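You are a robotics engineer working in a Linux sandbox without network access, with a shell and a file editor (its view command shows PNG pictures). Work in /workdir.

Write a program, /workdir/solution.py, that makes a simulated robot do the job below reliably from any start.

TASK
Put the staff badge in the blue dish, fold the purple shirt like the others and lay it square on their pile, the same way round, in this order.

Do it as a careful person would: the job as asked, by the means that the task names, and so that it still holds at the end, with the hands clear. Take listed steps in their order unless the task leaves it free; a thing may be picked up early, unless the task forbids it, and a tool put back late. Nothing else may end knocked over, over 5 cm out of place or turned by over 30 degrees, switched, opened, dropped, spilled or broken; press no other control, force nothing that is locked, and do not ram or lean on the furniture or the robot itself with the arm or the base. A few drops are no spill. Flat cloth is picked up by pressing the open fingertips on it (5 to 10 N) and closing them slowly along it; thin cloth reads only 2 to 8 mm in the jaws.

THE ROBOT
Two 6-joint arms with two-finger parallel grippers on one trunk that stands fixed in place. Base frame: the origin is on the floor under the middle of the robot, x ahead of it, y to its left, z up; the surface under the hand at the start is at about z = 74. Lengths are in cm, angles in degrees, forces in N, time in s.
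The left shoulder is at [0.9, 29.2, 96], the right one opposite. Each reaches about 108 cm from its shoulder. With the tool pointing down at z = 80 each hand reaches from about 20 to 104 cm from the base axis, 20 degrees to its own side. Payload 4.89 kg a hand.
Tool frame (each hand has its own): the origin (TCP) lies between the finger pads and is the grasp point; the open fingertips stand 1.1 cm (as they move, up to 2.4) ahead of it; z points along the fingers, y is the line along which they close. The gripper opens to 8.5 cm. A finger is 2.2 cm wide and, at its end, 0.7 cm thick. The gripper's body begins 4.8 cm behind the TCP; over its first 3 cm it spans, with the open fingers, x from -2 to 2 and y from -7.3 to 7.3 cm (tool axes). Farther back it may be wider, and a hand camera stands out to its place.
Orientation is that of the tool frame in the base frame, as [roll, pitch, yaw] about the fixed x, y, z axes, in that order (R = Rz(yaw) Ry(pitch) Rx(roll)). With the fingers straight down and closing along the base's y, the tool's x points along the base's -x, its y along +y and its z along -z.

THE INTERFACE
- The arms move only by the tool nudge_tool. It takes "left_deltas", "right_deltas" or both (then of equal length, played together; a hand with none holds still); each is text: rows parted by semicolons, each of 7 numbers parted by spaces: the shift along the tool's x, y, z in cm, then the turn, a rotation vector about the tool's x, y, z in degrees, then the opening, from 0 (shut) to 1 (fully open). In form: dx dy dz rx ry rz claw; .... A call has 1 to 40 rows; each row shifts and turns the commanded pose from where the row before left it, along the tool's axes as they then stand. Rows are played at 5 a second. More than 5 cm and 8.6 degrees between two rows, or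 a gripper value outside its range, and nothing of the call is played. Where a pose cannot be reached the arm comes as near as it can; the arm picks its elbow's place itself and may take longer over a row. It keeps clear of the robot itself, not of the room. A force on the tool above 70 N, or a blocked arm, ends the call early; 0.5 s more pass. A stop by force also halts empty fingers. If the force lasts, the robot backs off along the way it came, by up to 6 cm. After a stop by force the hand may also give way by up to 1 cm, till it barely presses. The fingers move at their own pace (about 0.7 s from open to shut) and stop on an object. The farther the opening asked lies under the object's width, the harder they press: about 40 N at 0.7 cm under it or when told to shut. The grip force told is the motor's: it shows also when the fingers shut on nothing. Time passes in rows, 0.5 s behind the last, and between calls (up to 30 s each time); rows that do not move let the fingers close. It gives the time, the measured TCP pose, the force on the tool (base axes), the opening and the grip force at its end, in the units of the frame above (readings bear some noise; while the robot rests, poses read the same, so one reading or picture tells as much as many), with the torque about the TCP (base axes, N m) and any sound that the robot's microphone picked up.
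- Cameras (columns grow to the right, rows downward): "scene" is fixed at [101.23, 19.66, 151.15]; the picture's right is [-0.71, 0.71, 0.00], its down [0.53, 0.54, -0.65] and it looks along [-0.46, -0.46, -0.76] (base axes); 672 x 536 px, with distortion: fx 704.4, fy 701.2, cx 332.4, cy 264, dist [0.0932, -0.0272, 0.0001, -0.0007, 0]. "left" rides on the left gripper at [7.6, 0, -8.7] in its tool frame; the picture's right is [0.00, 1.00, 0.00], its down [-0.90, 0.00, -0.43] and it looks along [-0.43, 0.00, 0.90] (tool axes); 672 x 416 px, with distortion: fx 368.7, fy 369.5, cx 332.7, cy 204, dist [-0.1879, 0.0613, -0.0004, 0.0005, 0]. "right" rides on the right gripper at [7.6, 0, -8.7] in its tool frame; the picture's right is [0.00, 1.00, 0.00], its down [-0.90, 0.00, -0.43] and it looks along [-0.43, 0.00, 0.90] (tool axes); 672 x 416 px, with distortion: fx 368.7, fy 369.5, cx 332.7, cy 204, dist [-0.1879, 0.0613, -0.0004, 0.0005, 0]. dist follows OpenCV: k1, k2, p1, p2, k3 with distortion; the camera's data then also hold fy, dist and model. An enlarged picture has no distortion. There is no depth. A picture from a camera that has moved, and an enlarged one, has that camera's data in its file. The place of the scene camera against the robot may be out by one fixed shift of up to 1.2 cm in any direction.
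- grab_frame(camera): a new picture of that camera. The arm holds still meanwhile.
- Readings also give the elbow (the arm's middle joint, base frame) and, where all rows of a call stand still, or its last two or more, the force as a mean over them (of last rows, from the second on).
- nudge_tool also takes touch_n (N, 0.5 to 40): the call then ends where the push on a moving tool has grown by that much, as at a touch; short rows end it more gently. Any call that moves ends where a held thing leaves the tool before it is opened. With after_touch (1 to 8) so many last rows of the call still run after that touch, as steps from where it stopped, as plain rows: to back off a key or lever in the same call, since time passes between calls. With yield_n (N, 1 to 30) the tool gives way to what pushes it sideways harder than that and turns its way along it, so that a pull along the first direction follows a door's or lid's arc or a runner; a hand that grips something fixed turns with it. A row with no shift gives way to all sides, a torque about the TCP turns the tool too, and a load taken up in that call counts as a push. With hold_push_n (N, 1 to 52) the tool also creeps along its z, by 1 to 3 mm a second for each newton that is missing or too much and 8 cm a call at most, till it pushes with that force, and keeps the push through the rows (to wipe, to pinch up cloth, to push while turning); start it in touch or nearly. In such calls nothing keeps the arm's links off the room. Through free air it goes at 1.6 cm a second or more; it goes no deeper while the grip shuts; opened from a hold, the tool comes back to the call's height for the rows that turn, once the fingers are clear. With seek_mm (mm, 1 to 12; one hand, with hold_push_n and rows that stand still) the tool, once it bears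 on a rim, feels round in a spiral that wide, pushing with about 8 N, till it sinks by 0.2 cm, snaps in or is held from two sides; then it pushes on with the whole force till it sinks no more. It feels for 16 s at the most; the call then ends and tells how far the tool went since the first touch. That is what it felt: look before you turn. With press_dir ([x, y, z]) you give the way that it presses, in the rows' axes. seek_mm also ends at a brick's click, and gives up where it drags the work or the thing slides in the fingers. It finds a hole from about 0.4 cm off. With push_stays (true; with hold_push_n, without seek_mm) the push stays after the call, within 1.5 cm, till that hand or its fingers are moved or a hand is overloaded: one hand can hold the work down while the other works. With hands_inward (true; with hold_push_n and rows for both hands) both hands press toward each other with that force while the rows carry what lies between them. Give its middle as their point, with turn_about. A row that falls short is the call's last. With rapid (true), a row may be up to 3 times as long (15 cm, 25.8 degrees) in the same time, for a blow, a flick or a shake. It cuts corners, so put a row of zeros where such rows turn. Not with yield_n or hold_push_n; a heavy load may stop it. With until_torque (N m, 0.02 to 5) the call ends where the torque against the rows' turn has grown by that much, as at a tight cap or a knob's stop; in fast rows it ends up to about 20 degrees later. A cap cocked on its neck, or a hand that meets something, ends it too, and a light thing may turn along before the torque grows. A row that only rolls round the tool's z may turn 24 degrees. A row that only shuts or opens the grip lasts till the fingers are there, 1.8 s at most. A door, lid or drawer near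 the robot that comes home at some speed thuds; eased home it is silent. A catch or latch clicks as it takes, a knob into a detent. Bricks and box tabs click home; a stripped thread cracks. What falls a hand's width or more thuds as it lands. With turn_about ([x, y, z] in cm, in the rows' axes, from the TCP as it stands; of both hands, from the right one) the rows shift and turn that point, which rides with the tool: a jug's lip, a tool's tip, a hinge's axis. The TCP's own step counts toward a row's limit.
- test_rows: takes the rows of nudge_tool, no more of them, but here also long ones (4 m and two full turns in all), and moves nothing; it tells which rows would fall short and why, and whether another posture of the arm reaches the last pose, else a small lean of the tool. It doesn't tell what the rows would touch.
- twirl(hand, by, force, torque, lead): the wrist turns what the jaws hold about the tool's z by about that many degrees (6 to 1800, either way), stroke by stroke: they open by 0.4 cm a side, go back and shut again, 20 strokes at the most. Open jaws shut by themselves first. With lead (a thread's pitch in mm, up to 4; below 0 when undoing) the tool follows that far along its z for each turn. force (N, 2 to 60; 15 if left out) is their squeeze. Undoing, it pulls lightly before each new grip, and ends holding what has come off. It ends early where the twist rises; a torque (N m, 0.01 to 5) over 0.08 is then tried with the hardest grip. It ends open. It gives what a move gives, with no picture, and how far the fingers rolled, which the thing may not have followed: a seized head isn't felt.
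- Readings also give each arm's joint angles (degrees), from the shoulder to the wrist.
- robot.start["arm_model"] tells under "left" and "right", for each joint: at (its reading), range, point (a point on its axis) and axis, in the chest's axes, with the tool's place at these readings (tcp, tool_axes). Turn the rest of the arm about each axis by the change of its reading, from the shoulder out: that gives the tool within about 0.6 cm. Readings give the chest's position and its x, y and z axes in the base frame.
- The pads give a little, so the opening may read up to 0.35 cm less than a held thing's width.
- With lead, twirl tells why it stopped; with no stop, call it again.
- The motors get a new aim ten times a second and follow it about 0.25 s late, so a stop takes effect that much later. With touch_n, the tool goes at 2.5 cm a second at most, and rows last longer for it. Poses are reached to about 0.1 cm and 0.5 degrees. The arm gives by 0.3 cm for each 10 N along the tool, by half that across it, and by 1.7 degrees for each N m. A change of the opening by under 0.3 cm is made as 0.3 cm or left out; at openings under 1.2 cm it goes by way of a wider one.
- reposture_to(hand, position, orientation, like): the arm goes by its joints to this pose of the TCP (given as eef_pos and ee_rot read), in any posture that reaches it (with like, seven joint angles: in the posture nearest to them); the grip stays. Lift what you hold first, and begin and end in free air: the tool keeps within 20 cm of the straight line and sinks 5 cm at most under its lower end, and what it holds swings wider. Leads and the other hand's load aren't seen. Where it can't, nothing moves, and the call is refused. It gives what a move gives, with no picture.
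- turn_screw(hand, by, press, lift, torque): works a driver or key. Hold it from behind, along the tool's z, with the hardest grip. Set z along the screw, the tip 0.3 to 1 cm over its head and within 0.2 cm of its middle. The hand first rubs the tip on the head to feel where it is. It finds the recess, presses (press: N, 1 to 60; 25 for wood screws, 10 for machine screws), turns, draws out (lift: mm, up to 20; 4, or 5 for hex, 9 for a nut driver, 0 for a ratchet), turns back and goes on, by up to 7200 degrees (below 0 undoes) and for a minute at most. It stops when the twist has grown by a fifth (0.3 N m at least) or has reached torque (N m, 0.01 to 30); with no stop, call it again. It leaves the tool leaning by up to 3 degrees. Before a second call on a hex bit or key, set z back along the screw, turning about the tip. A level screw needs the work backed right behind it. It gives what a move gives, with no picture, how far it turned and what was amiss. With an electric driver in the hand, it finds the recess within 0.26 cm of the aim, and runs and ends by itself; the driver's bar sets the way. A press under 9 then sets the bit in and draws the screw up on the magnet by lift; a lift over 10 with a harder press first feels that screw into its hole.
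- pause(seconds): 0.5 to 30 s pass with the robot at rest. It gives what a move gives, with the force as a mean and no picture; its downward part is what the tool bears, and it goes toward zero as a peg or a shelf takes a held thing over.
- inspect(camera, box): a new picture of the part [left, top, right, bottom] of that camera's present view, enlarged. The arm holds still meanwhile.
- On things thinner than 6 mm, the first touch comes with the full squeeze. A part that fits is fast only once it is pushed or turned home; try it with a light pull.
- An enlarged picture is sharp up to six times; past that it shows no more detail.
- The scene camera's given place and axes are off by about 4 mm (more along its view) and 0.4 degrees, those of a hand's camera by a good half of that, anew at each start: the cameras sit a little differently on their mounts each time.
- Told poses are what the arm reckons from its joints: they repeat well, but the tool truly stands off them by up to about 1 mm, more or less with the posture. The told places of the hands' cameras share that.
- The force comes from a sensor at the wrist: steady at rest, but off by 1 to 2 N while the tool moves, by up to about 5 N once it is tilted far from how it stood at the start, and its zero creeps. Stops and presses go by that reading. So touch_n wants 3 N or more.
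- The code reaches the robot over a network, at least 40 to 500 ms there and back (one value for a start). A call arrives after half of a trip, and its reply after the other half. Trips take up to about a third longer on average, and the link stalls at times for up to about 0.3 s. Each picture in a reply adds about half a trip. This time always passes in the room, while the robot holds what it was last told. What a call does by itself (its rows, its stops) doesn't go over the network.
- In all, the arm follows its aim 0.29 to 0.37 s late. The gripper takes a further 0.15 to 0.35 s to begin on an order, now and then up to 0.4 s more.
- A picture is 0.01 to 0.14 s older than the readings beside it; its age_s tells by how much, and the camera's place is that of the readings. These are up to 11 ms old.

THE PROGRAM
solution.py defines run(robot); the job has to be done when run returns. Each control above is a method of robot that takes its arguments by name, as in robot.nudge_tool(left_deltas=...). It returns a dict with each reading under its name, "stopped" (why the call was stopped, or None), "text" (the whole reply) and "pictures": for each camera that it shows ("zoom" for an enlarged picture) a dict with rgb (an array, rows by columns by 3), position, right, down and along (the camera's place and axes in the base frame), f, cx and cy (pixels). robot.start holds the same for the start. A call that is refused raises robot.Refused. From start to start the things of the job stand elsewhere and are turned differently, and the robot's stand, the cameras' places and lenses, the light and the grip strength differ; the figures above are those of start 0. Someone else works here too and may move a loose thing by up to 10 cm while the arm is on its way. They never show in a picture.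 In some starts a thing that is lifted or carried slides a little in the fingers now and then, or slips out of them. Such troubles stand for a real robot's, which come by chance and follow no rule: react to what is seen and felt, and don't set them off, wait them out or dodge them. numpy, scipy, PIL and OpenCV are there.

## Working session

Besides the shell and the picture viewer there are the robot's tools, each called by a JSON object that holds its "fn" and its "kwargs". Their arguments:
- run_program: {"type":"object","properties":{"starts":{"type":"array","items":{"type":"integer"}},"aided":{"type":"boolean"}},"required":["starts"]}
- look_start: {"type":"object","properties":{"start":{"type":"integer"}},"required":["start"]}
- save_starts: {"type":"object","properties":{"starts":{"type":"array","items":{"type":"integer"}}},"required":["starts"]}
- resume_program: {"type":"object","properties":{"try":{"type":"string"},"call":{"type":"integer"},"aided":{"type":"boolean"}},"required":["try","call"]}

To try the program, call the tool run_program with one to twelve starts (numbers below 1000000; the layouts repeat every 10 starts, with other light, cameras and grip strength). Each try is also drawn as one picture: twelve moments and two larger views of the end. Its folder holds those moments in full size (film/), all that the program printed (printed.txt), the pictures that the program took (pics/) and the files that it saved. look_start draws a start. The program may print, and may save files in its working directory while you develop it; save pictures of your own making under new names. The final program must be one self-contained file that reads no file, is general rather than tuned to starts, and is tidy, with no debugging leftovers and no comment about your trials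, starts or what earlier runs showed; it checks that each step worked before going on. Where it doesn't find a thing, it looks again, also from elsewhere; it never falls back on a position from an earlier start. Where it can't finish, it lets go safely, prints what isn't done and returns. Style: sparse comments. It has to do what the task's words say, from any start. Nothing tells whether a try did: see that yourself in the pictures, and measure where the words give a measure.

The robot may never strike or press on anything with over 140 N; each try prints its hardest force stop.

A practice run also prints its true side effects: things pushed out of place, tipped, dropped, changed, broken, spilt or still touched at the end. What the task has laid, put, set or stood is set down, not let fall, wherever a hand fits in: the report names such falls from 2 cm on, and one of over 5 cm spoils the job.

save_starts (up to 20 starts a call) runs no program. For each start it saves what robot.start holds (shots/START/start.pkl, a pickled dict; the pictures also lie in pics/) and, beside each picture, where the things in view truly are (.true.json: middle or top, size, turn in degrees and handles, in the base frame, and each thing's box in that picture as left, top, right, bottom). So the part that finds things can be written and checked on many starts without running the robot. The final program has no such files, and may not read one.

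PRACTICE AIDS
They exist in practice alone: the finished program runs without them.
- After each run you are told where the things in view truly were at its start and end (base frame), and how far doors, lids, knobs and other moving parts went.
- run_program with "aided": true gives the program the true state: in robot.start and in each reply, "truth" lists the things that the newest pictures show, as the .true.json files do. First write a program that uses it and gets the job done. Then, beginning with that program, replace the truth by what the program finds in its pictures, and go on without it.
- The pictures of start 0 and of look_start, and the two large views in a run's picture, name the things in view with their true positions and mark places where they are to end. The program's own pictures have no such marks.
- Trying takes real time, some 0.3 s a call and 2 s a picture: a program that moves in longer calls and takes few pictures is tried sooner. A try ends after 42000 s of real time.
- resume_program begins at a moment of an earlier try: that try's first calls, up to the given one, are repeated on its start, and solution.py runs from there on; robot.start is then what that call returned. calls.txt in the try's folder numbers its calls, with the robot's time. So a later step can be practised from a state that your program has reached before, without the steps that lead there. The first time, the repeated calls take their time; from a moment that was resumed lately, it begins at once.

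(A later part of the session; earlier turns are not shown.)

{"fn": "run_program", "kwargs": {"starts": [40,41,42,43,44,45,46,47,48,49,51,53], "aided": true}}

```text
start 40: the simulator could not run this start; take another

start 41: the program crashed; ended at 184 s after 77 calls; force stops 0; side effects: ws tee is still touched; picture: runs/019_start41/film.png
truly, at the start (base frame, cm): staff badge middle [70.0, 4.0, 74.8], turned -5.0 degrees; dish top [75.1, -51.5, 74.4], turned -85.0 degrees; purple work shirt middle [84.8, -19.8, 77.7], its own corners (two of the hem, then the upper outer ends) [[75.0, -23.8, 74.2], [84.3, -16.5, 74.3], [75.7, -8.5, 74.1], [80.0, -25.5, 74.1]], the middle of its top edge [95.5, -9.6, 74.2], 14% lying open; folded purple shirt middle [79.7, 28.9, 76.9], turned -89.0 degrees; blue dish middle [75.1, -51.5, 75.2], turned -85.0 degrees; folded purple shirt middle [81.5, 28.2, 74.9], turned -91.0 degrees
truly, at the end (base frame, cm): staff badge middle [74.9, -51.7, 75.2], turned -85.0 degrees; dish top [75.1, -51.5, 74.4], turned -85.0 degrees; purple work shirt middle [73.2, 17.4, 110.9], its own corners (two of the hem, then the upper outer ends) [[67.6, 15.2, 105.1], [72.9, 17.7, 86.2], [79.7, 22.0, 79.4], [85.6, 21.1, 125.1]], the middle of its top edge [91.6, 20.8, 114.0], 9% lying open
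 top 77.6
#65 t153 r4566 folded || l (59.4 -5.1 76.3) w0.28 F(-1.1 -0.5 1.8) | r (86.1 -8.2 76.0) w0.25 F(1.0 -1.0 1.2)
    true own ((61.8 -9.1 76.2) (64.0 -36.7 75.4) (68.4 -36.9 74.1) (63.4 3.4 75.9)) neck (56.6 -13.1 65.3) top 79.6
#70 t160 r4733 outline 14.2 14.5 28.5 || l (49.8 12.9 89.1) w2.48 F(-1.2 -0.7 1.1) | r (67.9 -4.8 106.2) w8.53 F(-0.1 0.0 -0.1)
#72 t171 r4876 pressed || l (60.9 -1.9 74.9) w5.92 F(-0.1 1.2 8.0) | r (86.2 -1.9 74.8) w5.52 F(0.1 -0.3 4.5)
#73 t174 r5167 crease || l (60.9 -2.2 74.7) w0.78 F(-2.0 -2.7 11.0) | r (86.2 -2.1 74.7) w0.59 F(-2.5 -1.4 7.3)
    true own ((62.4 -10.1 76.1) (64.2 -36.6 75.5) (68.4 -37.0 74.1) (60.8 1.5 74.7)) neck (57.3 -12.3 66.0) top 78.9
#75 t178 r5741 lifted || l (58.4 -11.3 110.2) w0.71 F(1.0 -0.7 0.1) | r (82.7 -15.4 110.2) w0.59 F(0.1 -0.4 -0.7)
    true own ((74.8 -14.1 89.4) (64.6 -19.5 74.8) (66.8 -28.9 74.1) (59.4 -10.3 106.1)) neck (55.7 -9.1 94.2) top 114.3
Traceback (most recent call last):
  File "solution.py", line 1083, in run
    j.fold_left_side(); j.save(); j.take_crease(); j.drape_on_pile()
                                                   ~~~~~~~~~~~~~~~^^
  File "solution.py", line 960, in drape_on_pile
    self.carry(*(both(swing + (vec(*over[:2], high) - swing) * (1 - h / 180) ** 2, h) for h in (140, 105, 70, 35)),
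    ~~~~~~~~~~^^^^^^^^^^^^^^^^^^^^^^^^^^^^^^^^^^^^^^^^^^^^^^^^^^^^^^^^^^^^^^^^^^^^^^^^^^^^^^^^^^^^^^^^^^^^^^^^^^^^^
  File "solution.py", line 659, in carry
    stopped = self.go(*legs, **options)
  File "solution.py", line 1038, in go
    out = Job.go(self, *legs, step=step, spin=spin, **options)
  File "solution.py", line 171, in go
    self.take(self.robot.nudge_tool(**{h + "_deltas": self.rows(h, v) for h, v in part.items()}, **options))
              ~~~~~~~~~~~~~~~~~~~~~^^^^^^^^^^^^^^^^^^^^^^^^^^^^^^^^^^^^^^^^^^^^^^^^^^^^^^^^^^^^^^^^^^^^^^^^
Refused: the controller broke the call off; the robot may have moved

start 42: the simulator could not run this start; take another

start 43: the simulator could not run this start; take another

start 44: the simulator could not run this start; take another

start 45: the program ran to its end; ended at 231 s after 98 calls; force stops 0; side effects: none; picture: runs/019_start45/film.png
truly, at the start (base frame, cm): staff badge middle [69.8, -4.0, 74.8], turned -6.0 degrees; dish top [84.7, -45.4, 74.4], turned -66.0 degrees; purple work shirt middle [84.8, -19.8, 77.7], its own corners (two of the hem, then the upper outer ends) [[75.0, -23.8, 74.2], [84.3, -16.5, 74.3], [75.7, -8.5, 74.1], [80.0, -25.5, 74.1]], the middle of its top edge [95.5, -9.6, 74.2], 14% lying open; folded purple shirt middle [79.7, 28.9, 76.9], turned -89.0 degrees; folded purple shirt middle [81.5, 28.2, 74.9], turned -91.0 degrees
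truly, at the end (base frame, cm): staff badge middle [84.9, -45.4, 75.2], turned -65.0 degrees; dish top [84.7, -45.4, 74.4], turned -66.0 degrees; purple work shirt middle [80.8, 29.6, 79.3], its own corners (two of the hem, then the upper outer ends) [[91.9, 36.7, 78.1], [92.3, 23.1, 78.8], [90.0, 25.3, 79.1], [84.8, 36.8, 82.6]], the middle of its top edge [98.1, 32.2, 79.4], 30% lying open; folded purple shirt middle [79.7, 28.9, 76.9], turned -89.0 degrees; folded purple shirt middle [81.5, 28.2, 74.9], turned -91.0 degrees; yellow tray middle [83.5, 55.5, 75.7], turned -90.0 degrees
0.27 F(-0.1 0.4 0.8) | r (64.1 -32.4 75.9) w0.34 F(-0.8 -2.1 -0.2)
    true own ((60.5 7.5 77.7) (62.8 -33.7 76.7) (67.2 -34.5 74.1) (71.4 11.2 74.7)) neck (57.8 -12.0 65.6) top 78.9
#65 t138 r4049 overhangs (9.1 8.8 9.3 8.1 7.1 5.6 1.6 -0.2 -10.0) (5.3 3.8) || l (43.9 2.4 91.5) w8.47 F(-0.3 0.8 0.3) | r (57.5 -32.3 80.5) w2.96 F(-1.4 -2.5 -0.3)
#68 t144 r4067 rim 24.2 28.6 || l (43.9 18.6 91.6) w8.47 F(-0.8 0.9 0.1) | r (67.2 -3.2 106.1) w8.47 F(-0.4 -0.5 -0.1)
#71 t156 r4525 pressed || l (59.4 5.3 74.5) w0.68 F(1.1 0.3 5.1) | r (86.1 10.0 74.5) w4.22 F(-0.6 -1.7 2.5)
#72 t158 r4636 corner || l (59.4 5.3 74.5) w0.68 F(1.4 0.0 5.6) | r (86.3 10.1 74.6) w0.27 F(-0.8 -1.2 4.2)
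    true own ((58.4 9.1 74.1) (61.8 -33.9 75.6) (66.9 -34.8 74.1) (70.0 11.3 74.8)) neck (56.7 -11.0 67.1) top 77.8
#74 t164 r5120 folded || l (59.4 -3.5 76.1) w0.61 F(-0.6 1.0 0.4) | r (86.2 -7.1 76.2) w0.23 F(-1.5 0.0 2.0)
    true own ((58.7 -6.6 77.7) (61.8 -33.9 75.6) (66.9 -34.8 74.1) (64.8 7.4 74.5)) neck (58.4 -11.0 67.7) top 78.4
#79 t170 r5393 outline 14.2 13.5 28.3 || l (49.9 14.5 88.9) w2.47 F(-0.6 0.7 -0.3) | r (67.9 -3.3 106.1) w8.51 F(0.6 -0.1 -0.3)
#81 t182 r5972 pressed || l (58.2 -3.1 75.0) w0.91 F(0.2 -1.1 -3.0) | r (86.0 -0.4 74.8) w5.55 F(-1.6 -0.6 3.9)
#82 t183 r6138 crease || l (58.2 -3.1 75.0) w0.91 F(0.3 -0.7 -3.0) | r (86.0 -0.6 74.7) w0.76 F(-1.1 -1.8 7.6)
    true own ((58.6 -6.6 76.3) (61.9 -33.8 75.5) (66.9 -34.8 74.1) (64.7 7.5 74.3)) neck (58.4 -10.9 68.4) top 78.8
#84 t188 r6481 lifted || l (55.6 -10.4 110.9) w0.87 F(1.1 -0.4 -2.2) | r (82.7 -15.5 110.3) w0.68 F(-0.8 0.5 -0.9)
    true own ((54.9 -13.5 107.9) (55.3 -12.8 78.1) (60.0 -19.6 74.1) (64.0 -5.7 109.4)) neck (54.6 -7.7 101.0) top 114.8
#86 t195 r6967 swung || l (91.5 27.0 128.7) w0.84 F(-0.9 -0.5 -1.9) | r (64.1 26.4 128.7) w0.65 F(0.2 -0.8 -0.1)
    true own ((91.9 28.0 125.9) (92.2 28.0 95.2) (91.8 26.2 84.1) (85.7 21.1 127.3)) neck (95.1 23.0 121.0) top 131.8
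#88 t203 r7375 draped || l (91.5 40.3 79.9) w0.84 F(-0.9 -1.0 -0.4) | r (63.7 39.4 79.9) w0.65 F(1.2 -2.1 1.9)
    true own ((92.2 36.9 78.1) (92.3 23.1 78.8) (90.0 25.3 79.1) (85.4 35.1 82.2)) neck (97.3 32.3 80.0) top 84.2
    true own ((91.9 36.7 78.1) (92.3 23.1 78.8) (90.0 25.3 79.1) (84.8 36.8 82.6)) neck (98.1 32.2 79.4) top 84.0
    final {'centre': [80.8, 29.6, 79.3], 'top_z': 84.0} pile ((79.0 29.2) 35.0 26.9 1.4 0.9)
#98 t230 r7557 end || l (49.9 30.8 87.6) w8.51 F(-1.5 1.1 0.0) | r (58.0 -25.0 103.9) w8.51 F(-0.9 -0.8 0.5)

start 46: the simulator could not run this start; take another

start 47: the program crashed; ended at 168 s after 75 calls; force stops 0; side effects: ws tee is still touched; picture: runs/019_start47/film.png
truly, at the start (base frame, cm): staff badge middle [72.7, -4.9, 74.8], turned -2.0 degrees; dish top [90.7, -51.1, 74.4], turned -86.0 degrees; purple work shirt middle [89.8, -24.8, 77.7], its own corners (two of the hem, then the upper outer ends) [[80.0, -28.8, 74.2], [89.3, -21.5, 74.3], [80.7, -13.5, 74.1], [85.0, -30.5, 74.1]], the middle of its top edge [100.5, -14.6, 74.2], 14% lying open; folded purple shirt middle [84.7, 23.9, 76.9], turned -89.0 degrees; folded purple shirt middle [86.5, 23.2, 74.9], turned -91.0 degrees
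truly, at the end (base frame, cm): staff badge middle [90.9, -51.0, 75.2], turned -86.0 degrees; dish top [90.7, -51.1, 74.4], turned -86.0 degrees; purple work shirt middle [75.9, -18.3, 95.0], its own corners (two of the hem, then the upper outer ends) [[79.0, -21.6, 90.4], [69.1, -22.9, 74.7], [70.0, -31.5, 74.1], [68.8, -12.9, 104.1]], the middle of its top edge [55.8, -15.4, 96.1], 13% lying open
F(-0.1 2.1 1.8) | r (91.4 1.5 74.5) w3.96 F(-0.9 -0.8 4.6)
#63 t140 r3866 corner || l (64.4 -0.9 74.4) w0.44 F(-0.5 2.2 1.7) | r (91.5 1.5 74.7) w0.44 F(-2.3 -1.8 6.8)
    true own ((65.1 2.0 74.4) (67.6 -41.3 76.6) (72.0 -42.2 74.1) (76.4 4.3 74.5)) neck (62.0 -15.3 66.2) top 78.0
#65 t145 r4269 folded || l (64.3 -9.7 76.2) w0.32 F(-0.8 1.9 -0.3) | r (91.4 -10.8 76.0) w0.44 F(-0.2 1.5 1.2)
    true own ((65.4 -15.1 76.0) (67.6 -41.3 76.6) (72.0 -42.2 74.1) (70.0 1.8 74.1)) neck (63.9 -15.6 66.9) top 78.7
#70 t151 r4475 outline 14.5 15.5 28.5 || l (54.8 8.3 89.0) w2.52 F(-0.6 1.6 -1.0) | r (73.2 -9.8 106.1) w8.52 F(-0.1 1.0 -0.3)
#72 t161 r4656 pressed || l (65.8 -6.0 75.0) w5.36 F(-0.5 1.1 4.9) | r (91.2 -6.9 74.8) w5.28 F(-1.2 -0.2 4.6)
#73 t163 r4814 crease || l (65.9 -6.1 74.6) w0.60 F(1.3 1.0 1.4) | r (91.1 -7.1 74.9) w0.80 F(-4.1 -2.1 9.6)
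    true own ((65.6 -14.5 76.0) (68.4 -40.8 76.6) (72.3 -42.2 74.1) (69.9 2.4 74.1)) neck (63.0 -15.8 64.9) top 79.5
Traceback (most recent call last):
  File "solution.py", line 1083, in run
    j.fold_left_side(); j.save(); j.take_crease(); j.drape_on_pile()
                                                   ~~~~~~~~~~~~~~~^^
  File "solution.py", line 956, in drape_on_pile
    self.carry({h: (self.pos[h] + vec(0, -3, 6),) for h in HANDS}, both(start + vec(-1, -8, 18), 180, (30, 20)),
    ~~~~~~~~~~^^^^^^^^^^^^^^^^^^^^^^^^^^^^^^^^^^^^^^^^^^^^^^^^^^^^^^^^^^^^^^^^^^^^^^^^^^^^^^^^^^^^^^^^^^^^^^^^^^
  File "solution.py", line 659, in carry
    stopped = self.go(*legs, **options)
  File "solution.py", line 1038, in go
    out = Job.go(self, *legs, step=step, spin=spin, **options)
  File "solution.py", line 171, in go
    self.take(self.robot.nudge_tool(**{h + "_deltas": self.rows(h, v) for h, v in part.items()}, **options))
              ~~~~~~~~~~~~~~~~~~~~~^^^^^^^^^^^^^^^^^^^^^^^^^^^^^^^^^^^^^^^^^^^^^^^^^^^^^^^^^^^^^^^^^^^^^^^^
Refused: the controller broke the call off; the robot may have moved

start 48: the program crashed; ended at 202 s after 89 calls; force stops 0; side effects: ws tee is still touched; picture: runs/019_start48/film.png
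truly, at the start (base frame, cm): staff badge middle [68.3, -11.7, 74.8], turned -20.0 degrees; dish top [80.0, -58.9, 74.4], turned -119.0 degrees; purple work shirt middle [84.8, -29.8, 77.7], its own corners (two of the hem, then the upper outer ends) [[75.0, -33.8, 74.2], [84.3, -26.5, 74.3], [75.7, -18.5, 74.1], [80.0, -35.5, 74.1]], the middle of its top edge [95.5, -19.6, 74.2], 14% lying open; folded purple shirt middle [79.7, 18.9, 76.9], turned -89.0 degrees; blue dish middle [80.0, -58.9, 75.2], turned -119.0 degrees; folded purple shirt middle [81.5, 18.2, 74.9], turned -91.0 degrees
truly, at the end (base frame, cm): staff badge middle [80.0, -59.2, 75.2], turned 61.0 degrees; dish top [80.0, -58.9, 74.4], turned -119.0 degrees; purple work shirt middle [73.8, 9.9, 110.8], its own corners (two of the hem, then the upper outer ends) [[66.4, 10.8, 104.9], [62.2, 18.2, 86.1], [84.0, 13.0, 81.9], [84.1, 10.4, 128.4]], the middle of its top edge [92.6, 10.4, 115.8], 10% lying open
77 t172 r4486 folded || l (59.4 -15.6 76.3) w0.24 F(-1.3 0.2 0.5) | r (85.6 -16.6 76.0) w0.31 F(-1.5 -0.8 1.3)
    true own ((64.5 -18.5 75.3) (63.5 -47.0 75.5) (66.3 -45.8 74.1) (62.4 -5.3 74.4)) neck (57.2 -23.5 63.6) top 80.1
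#82 t178 r4649 outline 14.8 15.0 27.8 || l (49.8 2.5 89.0) w2.52 F(-1.7 1.3 0.4) | r (67.3 -15.0 106.2) w8.47 F(-0.3 -0.3 0.2)
#84 t188 r4880 pressed || l (58.2 -13.2 75.1) w0.71 F(0.3 -0.1 -1.0) | r (85.5 -11.7 74.8) w5.51 F(-1.5 -0.2 4.7)
#85 t191 r5218 crease || l (58.2 -13.3 75.1) w0.71 F(0.1 0.2 -1.1) | r (85.5 -11.9 74.9) w1.09 F(-2.1 -1.7 10.3)
    true own ((64.5 -18.2 75.3) (63.6 -46.8 75.9) (66.3 -45.8 74.1) (62.4 -5.0 74.3)) neck (57.1 -22.5 64.7) top 79.3
#87 t195 r5738 lifted || l (55.7 -21.3 111.0) w0.68 F(0.6 0.2 -0.6) | r (82.1 -25.8 110.4) w0.88 F(-1.3 -1.0 -0.3)
    true own ((74.7 -28.3 89.8) (66.3 -32.2 75.3) (60.3 -35.4 74.3) (61.9 -17.2 110.2)) neck (52.8 -20.1 97.2) top 114.4
Traceback (most recent call last):
  File "solution.py", line 1083, in run
    j.fold_left_side(); j.save(); j.take_crease(); j.drape_on_pile()
                                                   ~~~~~~~~~~~~~~~^^
  File "solution.py", line 960, in drape_on_pile
    self.carry(*(both(swing + (vec(*over[:2], high) - swing) * (1 - h / 180) ** 2, h) for h in (140, 105, 70, 35)),
    ~~~~~~~~~~^^^^^^^^^^^^^^^^^^^^^^^^^^^^^^^^^^^^^^^^^^^^^^^^^^^^^^^^^^^^^^^^^^^^^^^^^^^^^^^^^^^^^^^^^^^^^^^^^^^^^
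  File "solution.py", line 659, in carry
    stopped = self.go(*legs, **options)
  File "solution.py", line 1038, in go
    out = Job.go(self, *legs, step=step, spin=spin, **options)
  File "solution.py", line 171, in go
    self.take(self.robot.nudge_tool(**{h + "_deltas": self.rows(h, v) for h, v in part.items()}, **options))
              ~~~~~~~~~~~~~~~~~~~~~^^^^^^^^^^^^^^^^^^^^^^^^^^^^^^^^^^^^^^^^^^^^^^^^^^^^^^^^^^^^^^^^^^^^^^^^
Refused: the controller broke the call off; the robot may have moved

start 49: the simulator could not run this start; take another

start 51: the simulator could not run this start; take another

start 53: the simulator could not run this start; take another
```

```bash
cd /workdir; ls runs | tail -30; wc -l dev/*.py; cat dev/core.py
```

```text
011_start8
012_start1
012_start2
012_start3
012_start8
013_start2
014_start2
015_start2
016_start2
017_start2
018_start0
018_start1
018_start3
018_start4
018_start5
018_start6
018_start7
018_start9
019_start40
019_start41
019_start42
019_start43
019_start44
019_start45
019_start46
019_start47
019_start48
019_start49
019_start51
019_start53
   148 dev/base.py
    30 dev/cam.py
     8 dev/chk.py
    10 dev/chk4.py
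    42 dev/chk5.py
   178 dev/core.py
    18 dev/dbg.py
    23 dev/e1.py
    16 dev/e2.py
    77 dev/e3.py
   199 dev/e4.py
    28 dev/fake.py
    12 dev/fin.py
    92 dev/hook.py
   535 dev/job.py
   442 dev/job_v015.py
   503 dev/job_v017.py
   513 dev/job_v018.py
    43 dev/kin.py
     6 dev/mk.py
    17 dev/mont.py
    10 dev/ov.py
     7 dev/s1.py
    15 dev/st.py
    25 dev/t1.py
    31 dev/t2.py
    10 dev/t3.py
    10 dev/tb.py
    14 dev/th.py
    14 dev/up.py
   262 dev/vis.py
   249 dev/vis_v018.py
    24 dev/x1.py
     8 dev/x2.py
  3619 total
import itertools
import math
from collections import namedtuple

import cv2
import numpy as np
from scipy import ndimage
from scipy.spatial.transform import Rotation

HANDS = ("left", "right")
SIDE = {"left": 1, "right": -1}
OTHER = {"left": "right", "right": "left"}
AHEAD, LEFT, UP = np.eye(3)
JAW = 8.5
CAM_AT = np.array([7.6, 0, -8.7])
CAM_AXES = np.array([[0, 1, 0], [-0.903, 0, -0.43], [-0.43, 0, 0.903]]).T


class Trouble(Exception):
    """A step did not work."""


def vec(*a):
    return np.array(a, float)


def unit(v):
    return np.asarray(v, float) / (np.linalg.norm(v) + 1e-12)


def along(heading):
    return vec(math.cos(math.radians(heading)), math.sin(math.radians(heading)), 0)


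def turn(axis, degrees):
    return Rotation.from_rotvec(unit(axis) * degrees, degrees=True).as_matrix()


def down(yaw=0.0, lean=0.0, toward=0.0):
    """Fingers down, turned by yaw about the vertical, their tips leaned toward a heading."""
    return turn(along(toward - 90), lean) @ turn(UP, yaw) @ np.diag([-1.0, 1.0, -1.0])


def facing(heading, lean, roll=0.0):
    """Fingers leaned toward a heading; at roll 0 the jaws are level and the camera is underneath."""
    return down(heading + roll, lean, heading)


def aim(eye, target, fingers=AHEAD):
    """The pose that has the hand camera look from eye at target, the fingers on the given side of the picture."""
    a = unit(target - eye)
    d = unit(fingers - a * (a @ fingers))
    r = Rotation.from_matrix(np.column_stack([np.cross(d, a), d, a]) @ CAM_AXES.T).as_matrix()
    return eye - r @ CAM_AT, r


def gaze(r, target, distance, rise=0.2):
    """The pose of orientation r that shows target above the fingers."""
    return target - r @ (distance * unit(CAM_AXES @ (0, -rise, 1)) + CAM_AT), r


def reach(opening):
    """How far the fingertips stand ahead of the TCP."""
    return 2.4 - 5.7 * (1 - math.sqrt(1 - (max(0, opening / 2 - 0.62) / 5.7) ** 2))


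def tips(point, r, opening=0.0):
    """The pose that has the middle of the fingertips at a point."""
    return point - r[:, 2] * reach(opening), r, opening


def lag(z, sag=3.0):
    """How much nearer a slack cloth's end is when it is held at a height than when it lies."""
    return math.sqrt(z * z + 2 * sag * z) - sag * math.acosh(1 + z / sag)


def posture(hand, p, r):
    """An arm's joint angles, its spare reach, and how far right its elbow or wrist gets."""
    mirror = vec(1, -SIDE[hand], 1)
    base = vec(6, -42, 96)
    z, x = r[:, 2] * mirror, r[:, 0] * mirror
    w = p * mirror - 24.2 * z - base
    radius = math.sqrt(max(w[0] ** 2 + w[1] ** 2 - 13.4 ** 2, 1e-6))
    q1 = math.degrees(math.atan2(w[1], w[0]) - math.atan2(13.4, radius))
    out, across = along(q1), along(q1 + 90)
    u = unit(np.cross(z, across))
    a, b = radius - 10 * u @ out, w[2] - 10 * u[2]
    span = math.hypot(a, b)
    q3 = math.acos(np.clip((span ** 2 - 42.5 ** 2 - 39.2 ** 2) / (2 * 42.5 * 39.2), -1, 1))
    q2 = math.atan2(a, b) - math.atan2(39.2 * math.sin(q3), 42.5 + 39.2 * math.cos(q3))
    rest = [q2, q3, q2 + q3 - math.atan2(-u[2], u @ out), math.acos(np.clip(z @ across, -1, 1)),
            math.atan2(np.cross(-u, x) @ z, -u @ x)]
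    right = min((base[1] + k * out[1]) * mirror[1] for k in (a, 42.5 * math.sin(q2)))
    return vec(q1, *np.degrees(rest)), 81.7 - span if radius > 6 else -99, right


def margin(hand, pose, wall):
    """Roughly how many cm a pose is clear of the arm's limits and of the wall."""
    q, spare, right = posture(hand, *pose[:2])
    return min(spare - 0.3, right - wall - 8, (159 - q[2]) / 3, (268 - q[3]) / 3, (q[3] + 60) / 3,
               (72 - abs(q[4] - 90)) / 3, (174 - abs(q[5])) / 3)


def turning(hand, start, end):
    """The turn between two poses as a function of progress, rolling the way the wrist allows."""
    (p, r), (q, s) = start[:2], end[:2]
    z = r.T @ s[:, 2]
    swing = unit(np.cross(UP, z)) * math.acos(np.clip(z[2], -1, 1))
    roll = Rotation.from_matrix(Rotation.from_rotvec(-swing).as_matrix() @ r.T @ s).as_rotvec(degrees=True)[2]

    def at(f):
        return r @ Rotation.from_rotvec(swing * f).as_matrix() @ turn(UP, roll * f)

    if abs(roll) > 15:
        wrist = [posture(hand, p + f * (q - p), at(f))[0][5] for f in np.linspace(0, 1, 7)]
        if np.abs(np.diff(wrist)).max() > 200:
            roll -= math.copysign(360, roll)
    return at, math.hypot(math.degrees(np.linalg.norm(swing)), roll)


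class Rig:
    """The robot, moved by legs: dicts of hand -> (position, orientation, opening), None where unchanged."""

    def __init__(self, robot):
        self.robot = robot
        self.take(robot.start)
        self.asked = {h: min(JAW, self.width(h)) if self.width(h) > 1.5 else 0.0 for h in HANDS}

    def take(self, reply):
        self.last = reply
        self.pos = {h: vec(*reply[h + "_eef_pos"]) for h in HANDS}
        self.rot = {h: Rotation.from_euler("xyz", reply[h + "_ee_rot"], degrees=True).as_matrix() for h in HANDS}

    def width(self, hand):
        return self.last[hand + "_grip_width"]

    def force(self, hand):
        return vec(*self.last[hand + "_wrist_force"])

    def tip(self, hand):
        return self.pos[hand] + self.rot[hand][:, 2] * reach(self.width(hand))

    def plan(self, legs, step, spin):
        state = {h: (self.pos[h], self.rot[h], self.asked[h]) for h in HANDS}
        path = {h: [] for h in HANDS if any(h in leg for leg in legs)}
        for leg in legs:
            count, moves = leg.get("rows", 1), {}
            for h in path:
                goal = tuple(old if new is None else new for old, new in zip(state[h], (*leg.get(h, ()), *[None] * 3)))
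                at, angle = turning(h, state[h], goal)
                far = np.linalg.norm(goal[0] - state[h][0])
                count = max(count, math.ceil(far / leg.get("step", step) - 1e-6), math.ceil(angle / spin - 1e-6))
                moves[h], state[h] = (state[h], goal, at), goal
            for h, ((p, _, c), (q, _, d), at) in moves.items():
                path[h] += [(p + f * (q - p), at(f), c + f * (d - c)) for f in np.arange(1, count + 1) / count]
        return path

    def rows(self, hand, poses):
        p, r, rows = self.pos[hand], self.rot[hand], []
        for q, s, opening in poses:
            row = (*r.T @ (q - p), *Rotation.from_matrix(r.T @ s).as_rotvec(degrees=True), np.clip(opening / JAW, 0, 1))
            rows.append(" ".join("%.3f" % v for v in row))
            p, r = q, s
        return "; ".join(rows)

    def go(self, *legs, step=4.5, spin=8.0, **options):
        """Plays the legs; gives the reason if the robot stopped early."""
        path = self.plan(legs, step, spin)
        for i in range(0, max(map(len, path.values())), 40):
            part = {h: poses[i:i + 40] for h, poses in path.items()}
            self.take(self.robot.nudge_tool(**{h + "_deltas": self.rows(h, v) for h, v in part.items()}, **options))
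            self.asked.update({h: poses[-1][2] for h, poses in part.items()})
            if self.last["stopped"]:
                return self.last["stopped"]

    def look(self, camera):
        pic = dict(self.robot.grab_frame(camera=camera)["pictures"][camera], on_hand=camera != "scene")
        return {**pic, **{k: vec(*pic[k]) for k in ("position", "right", "down", "along")}}
```

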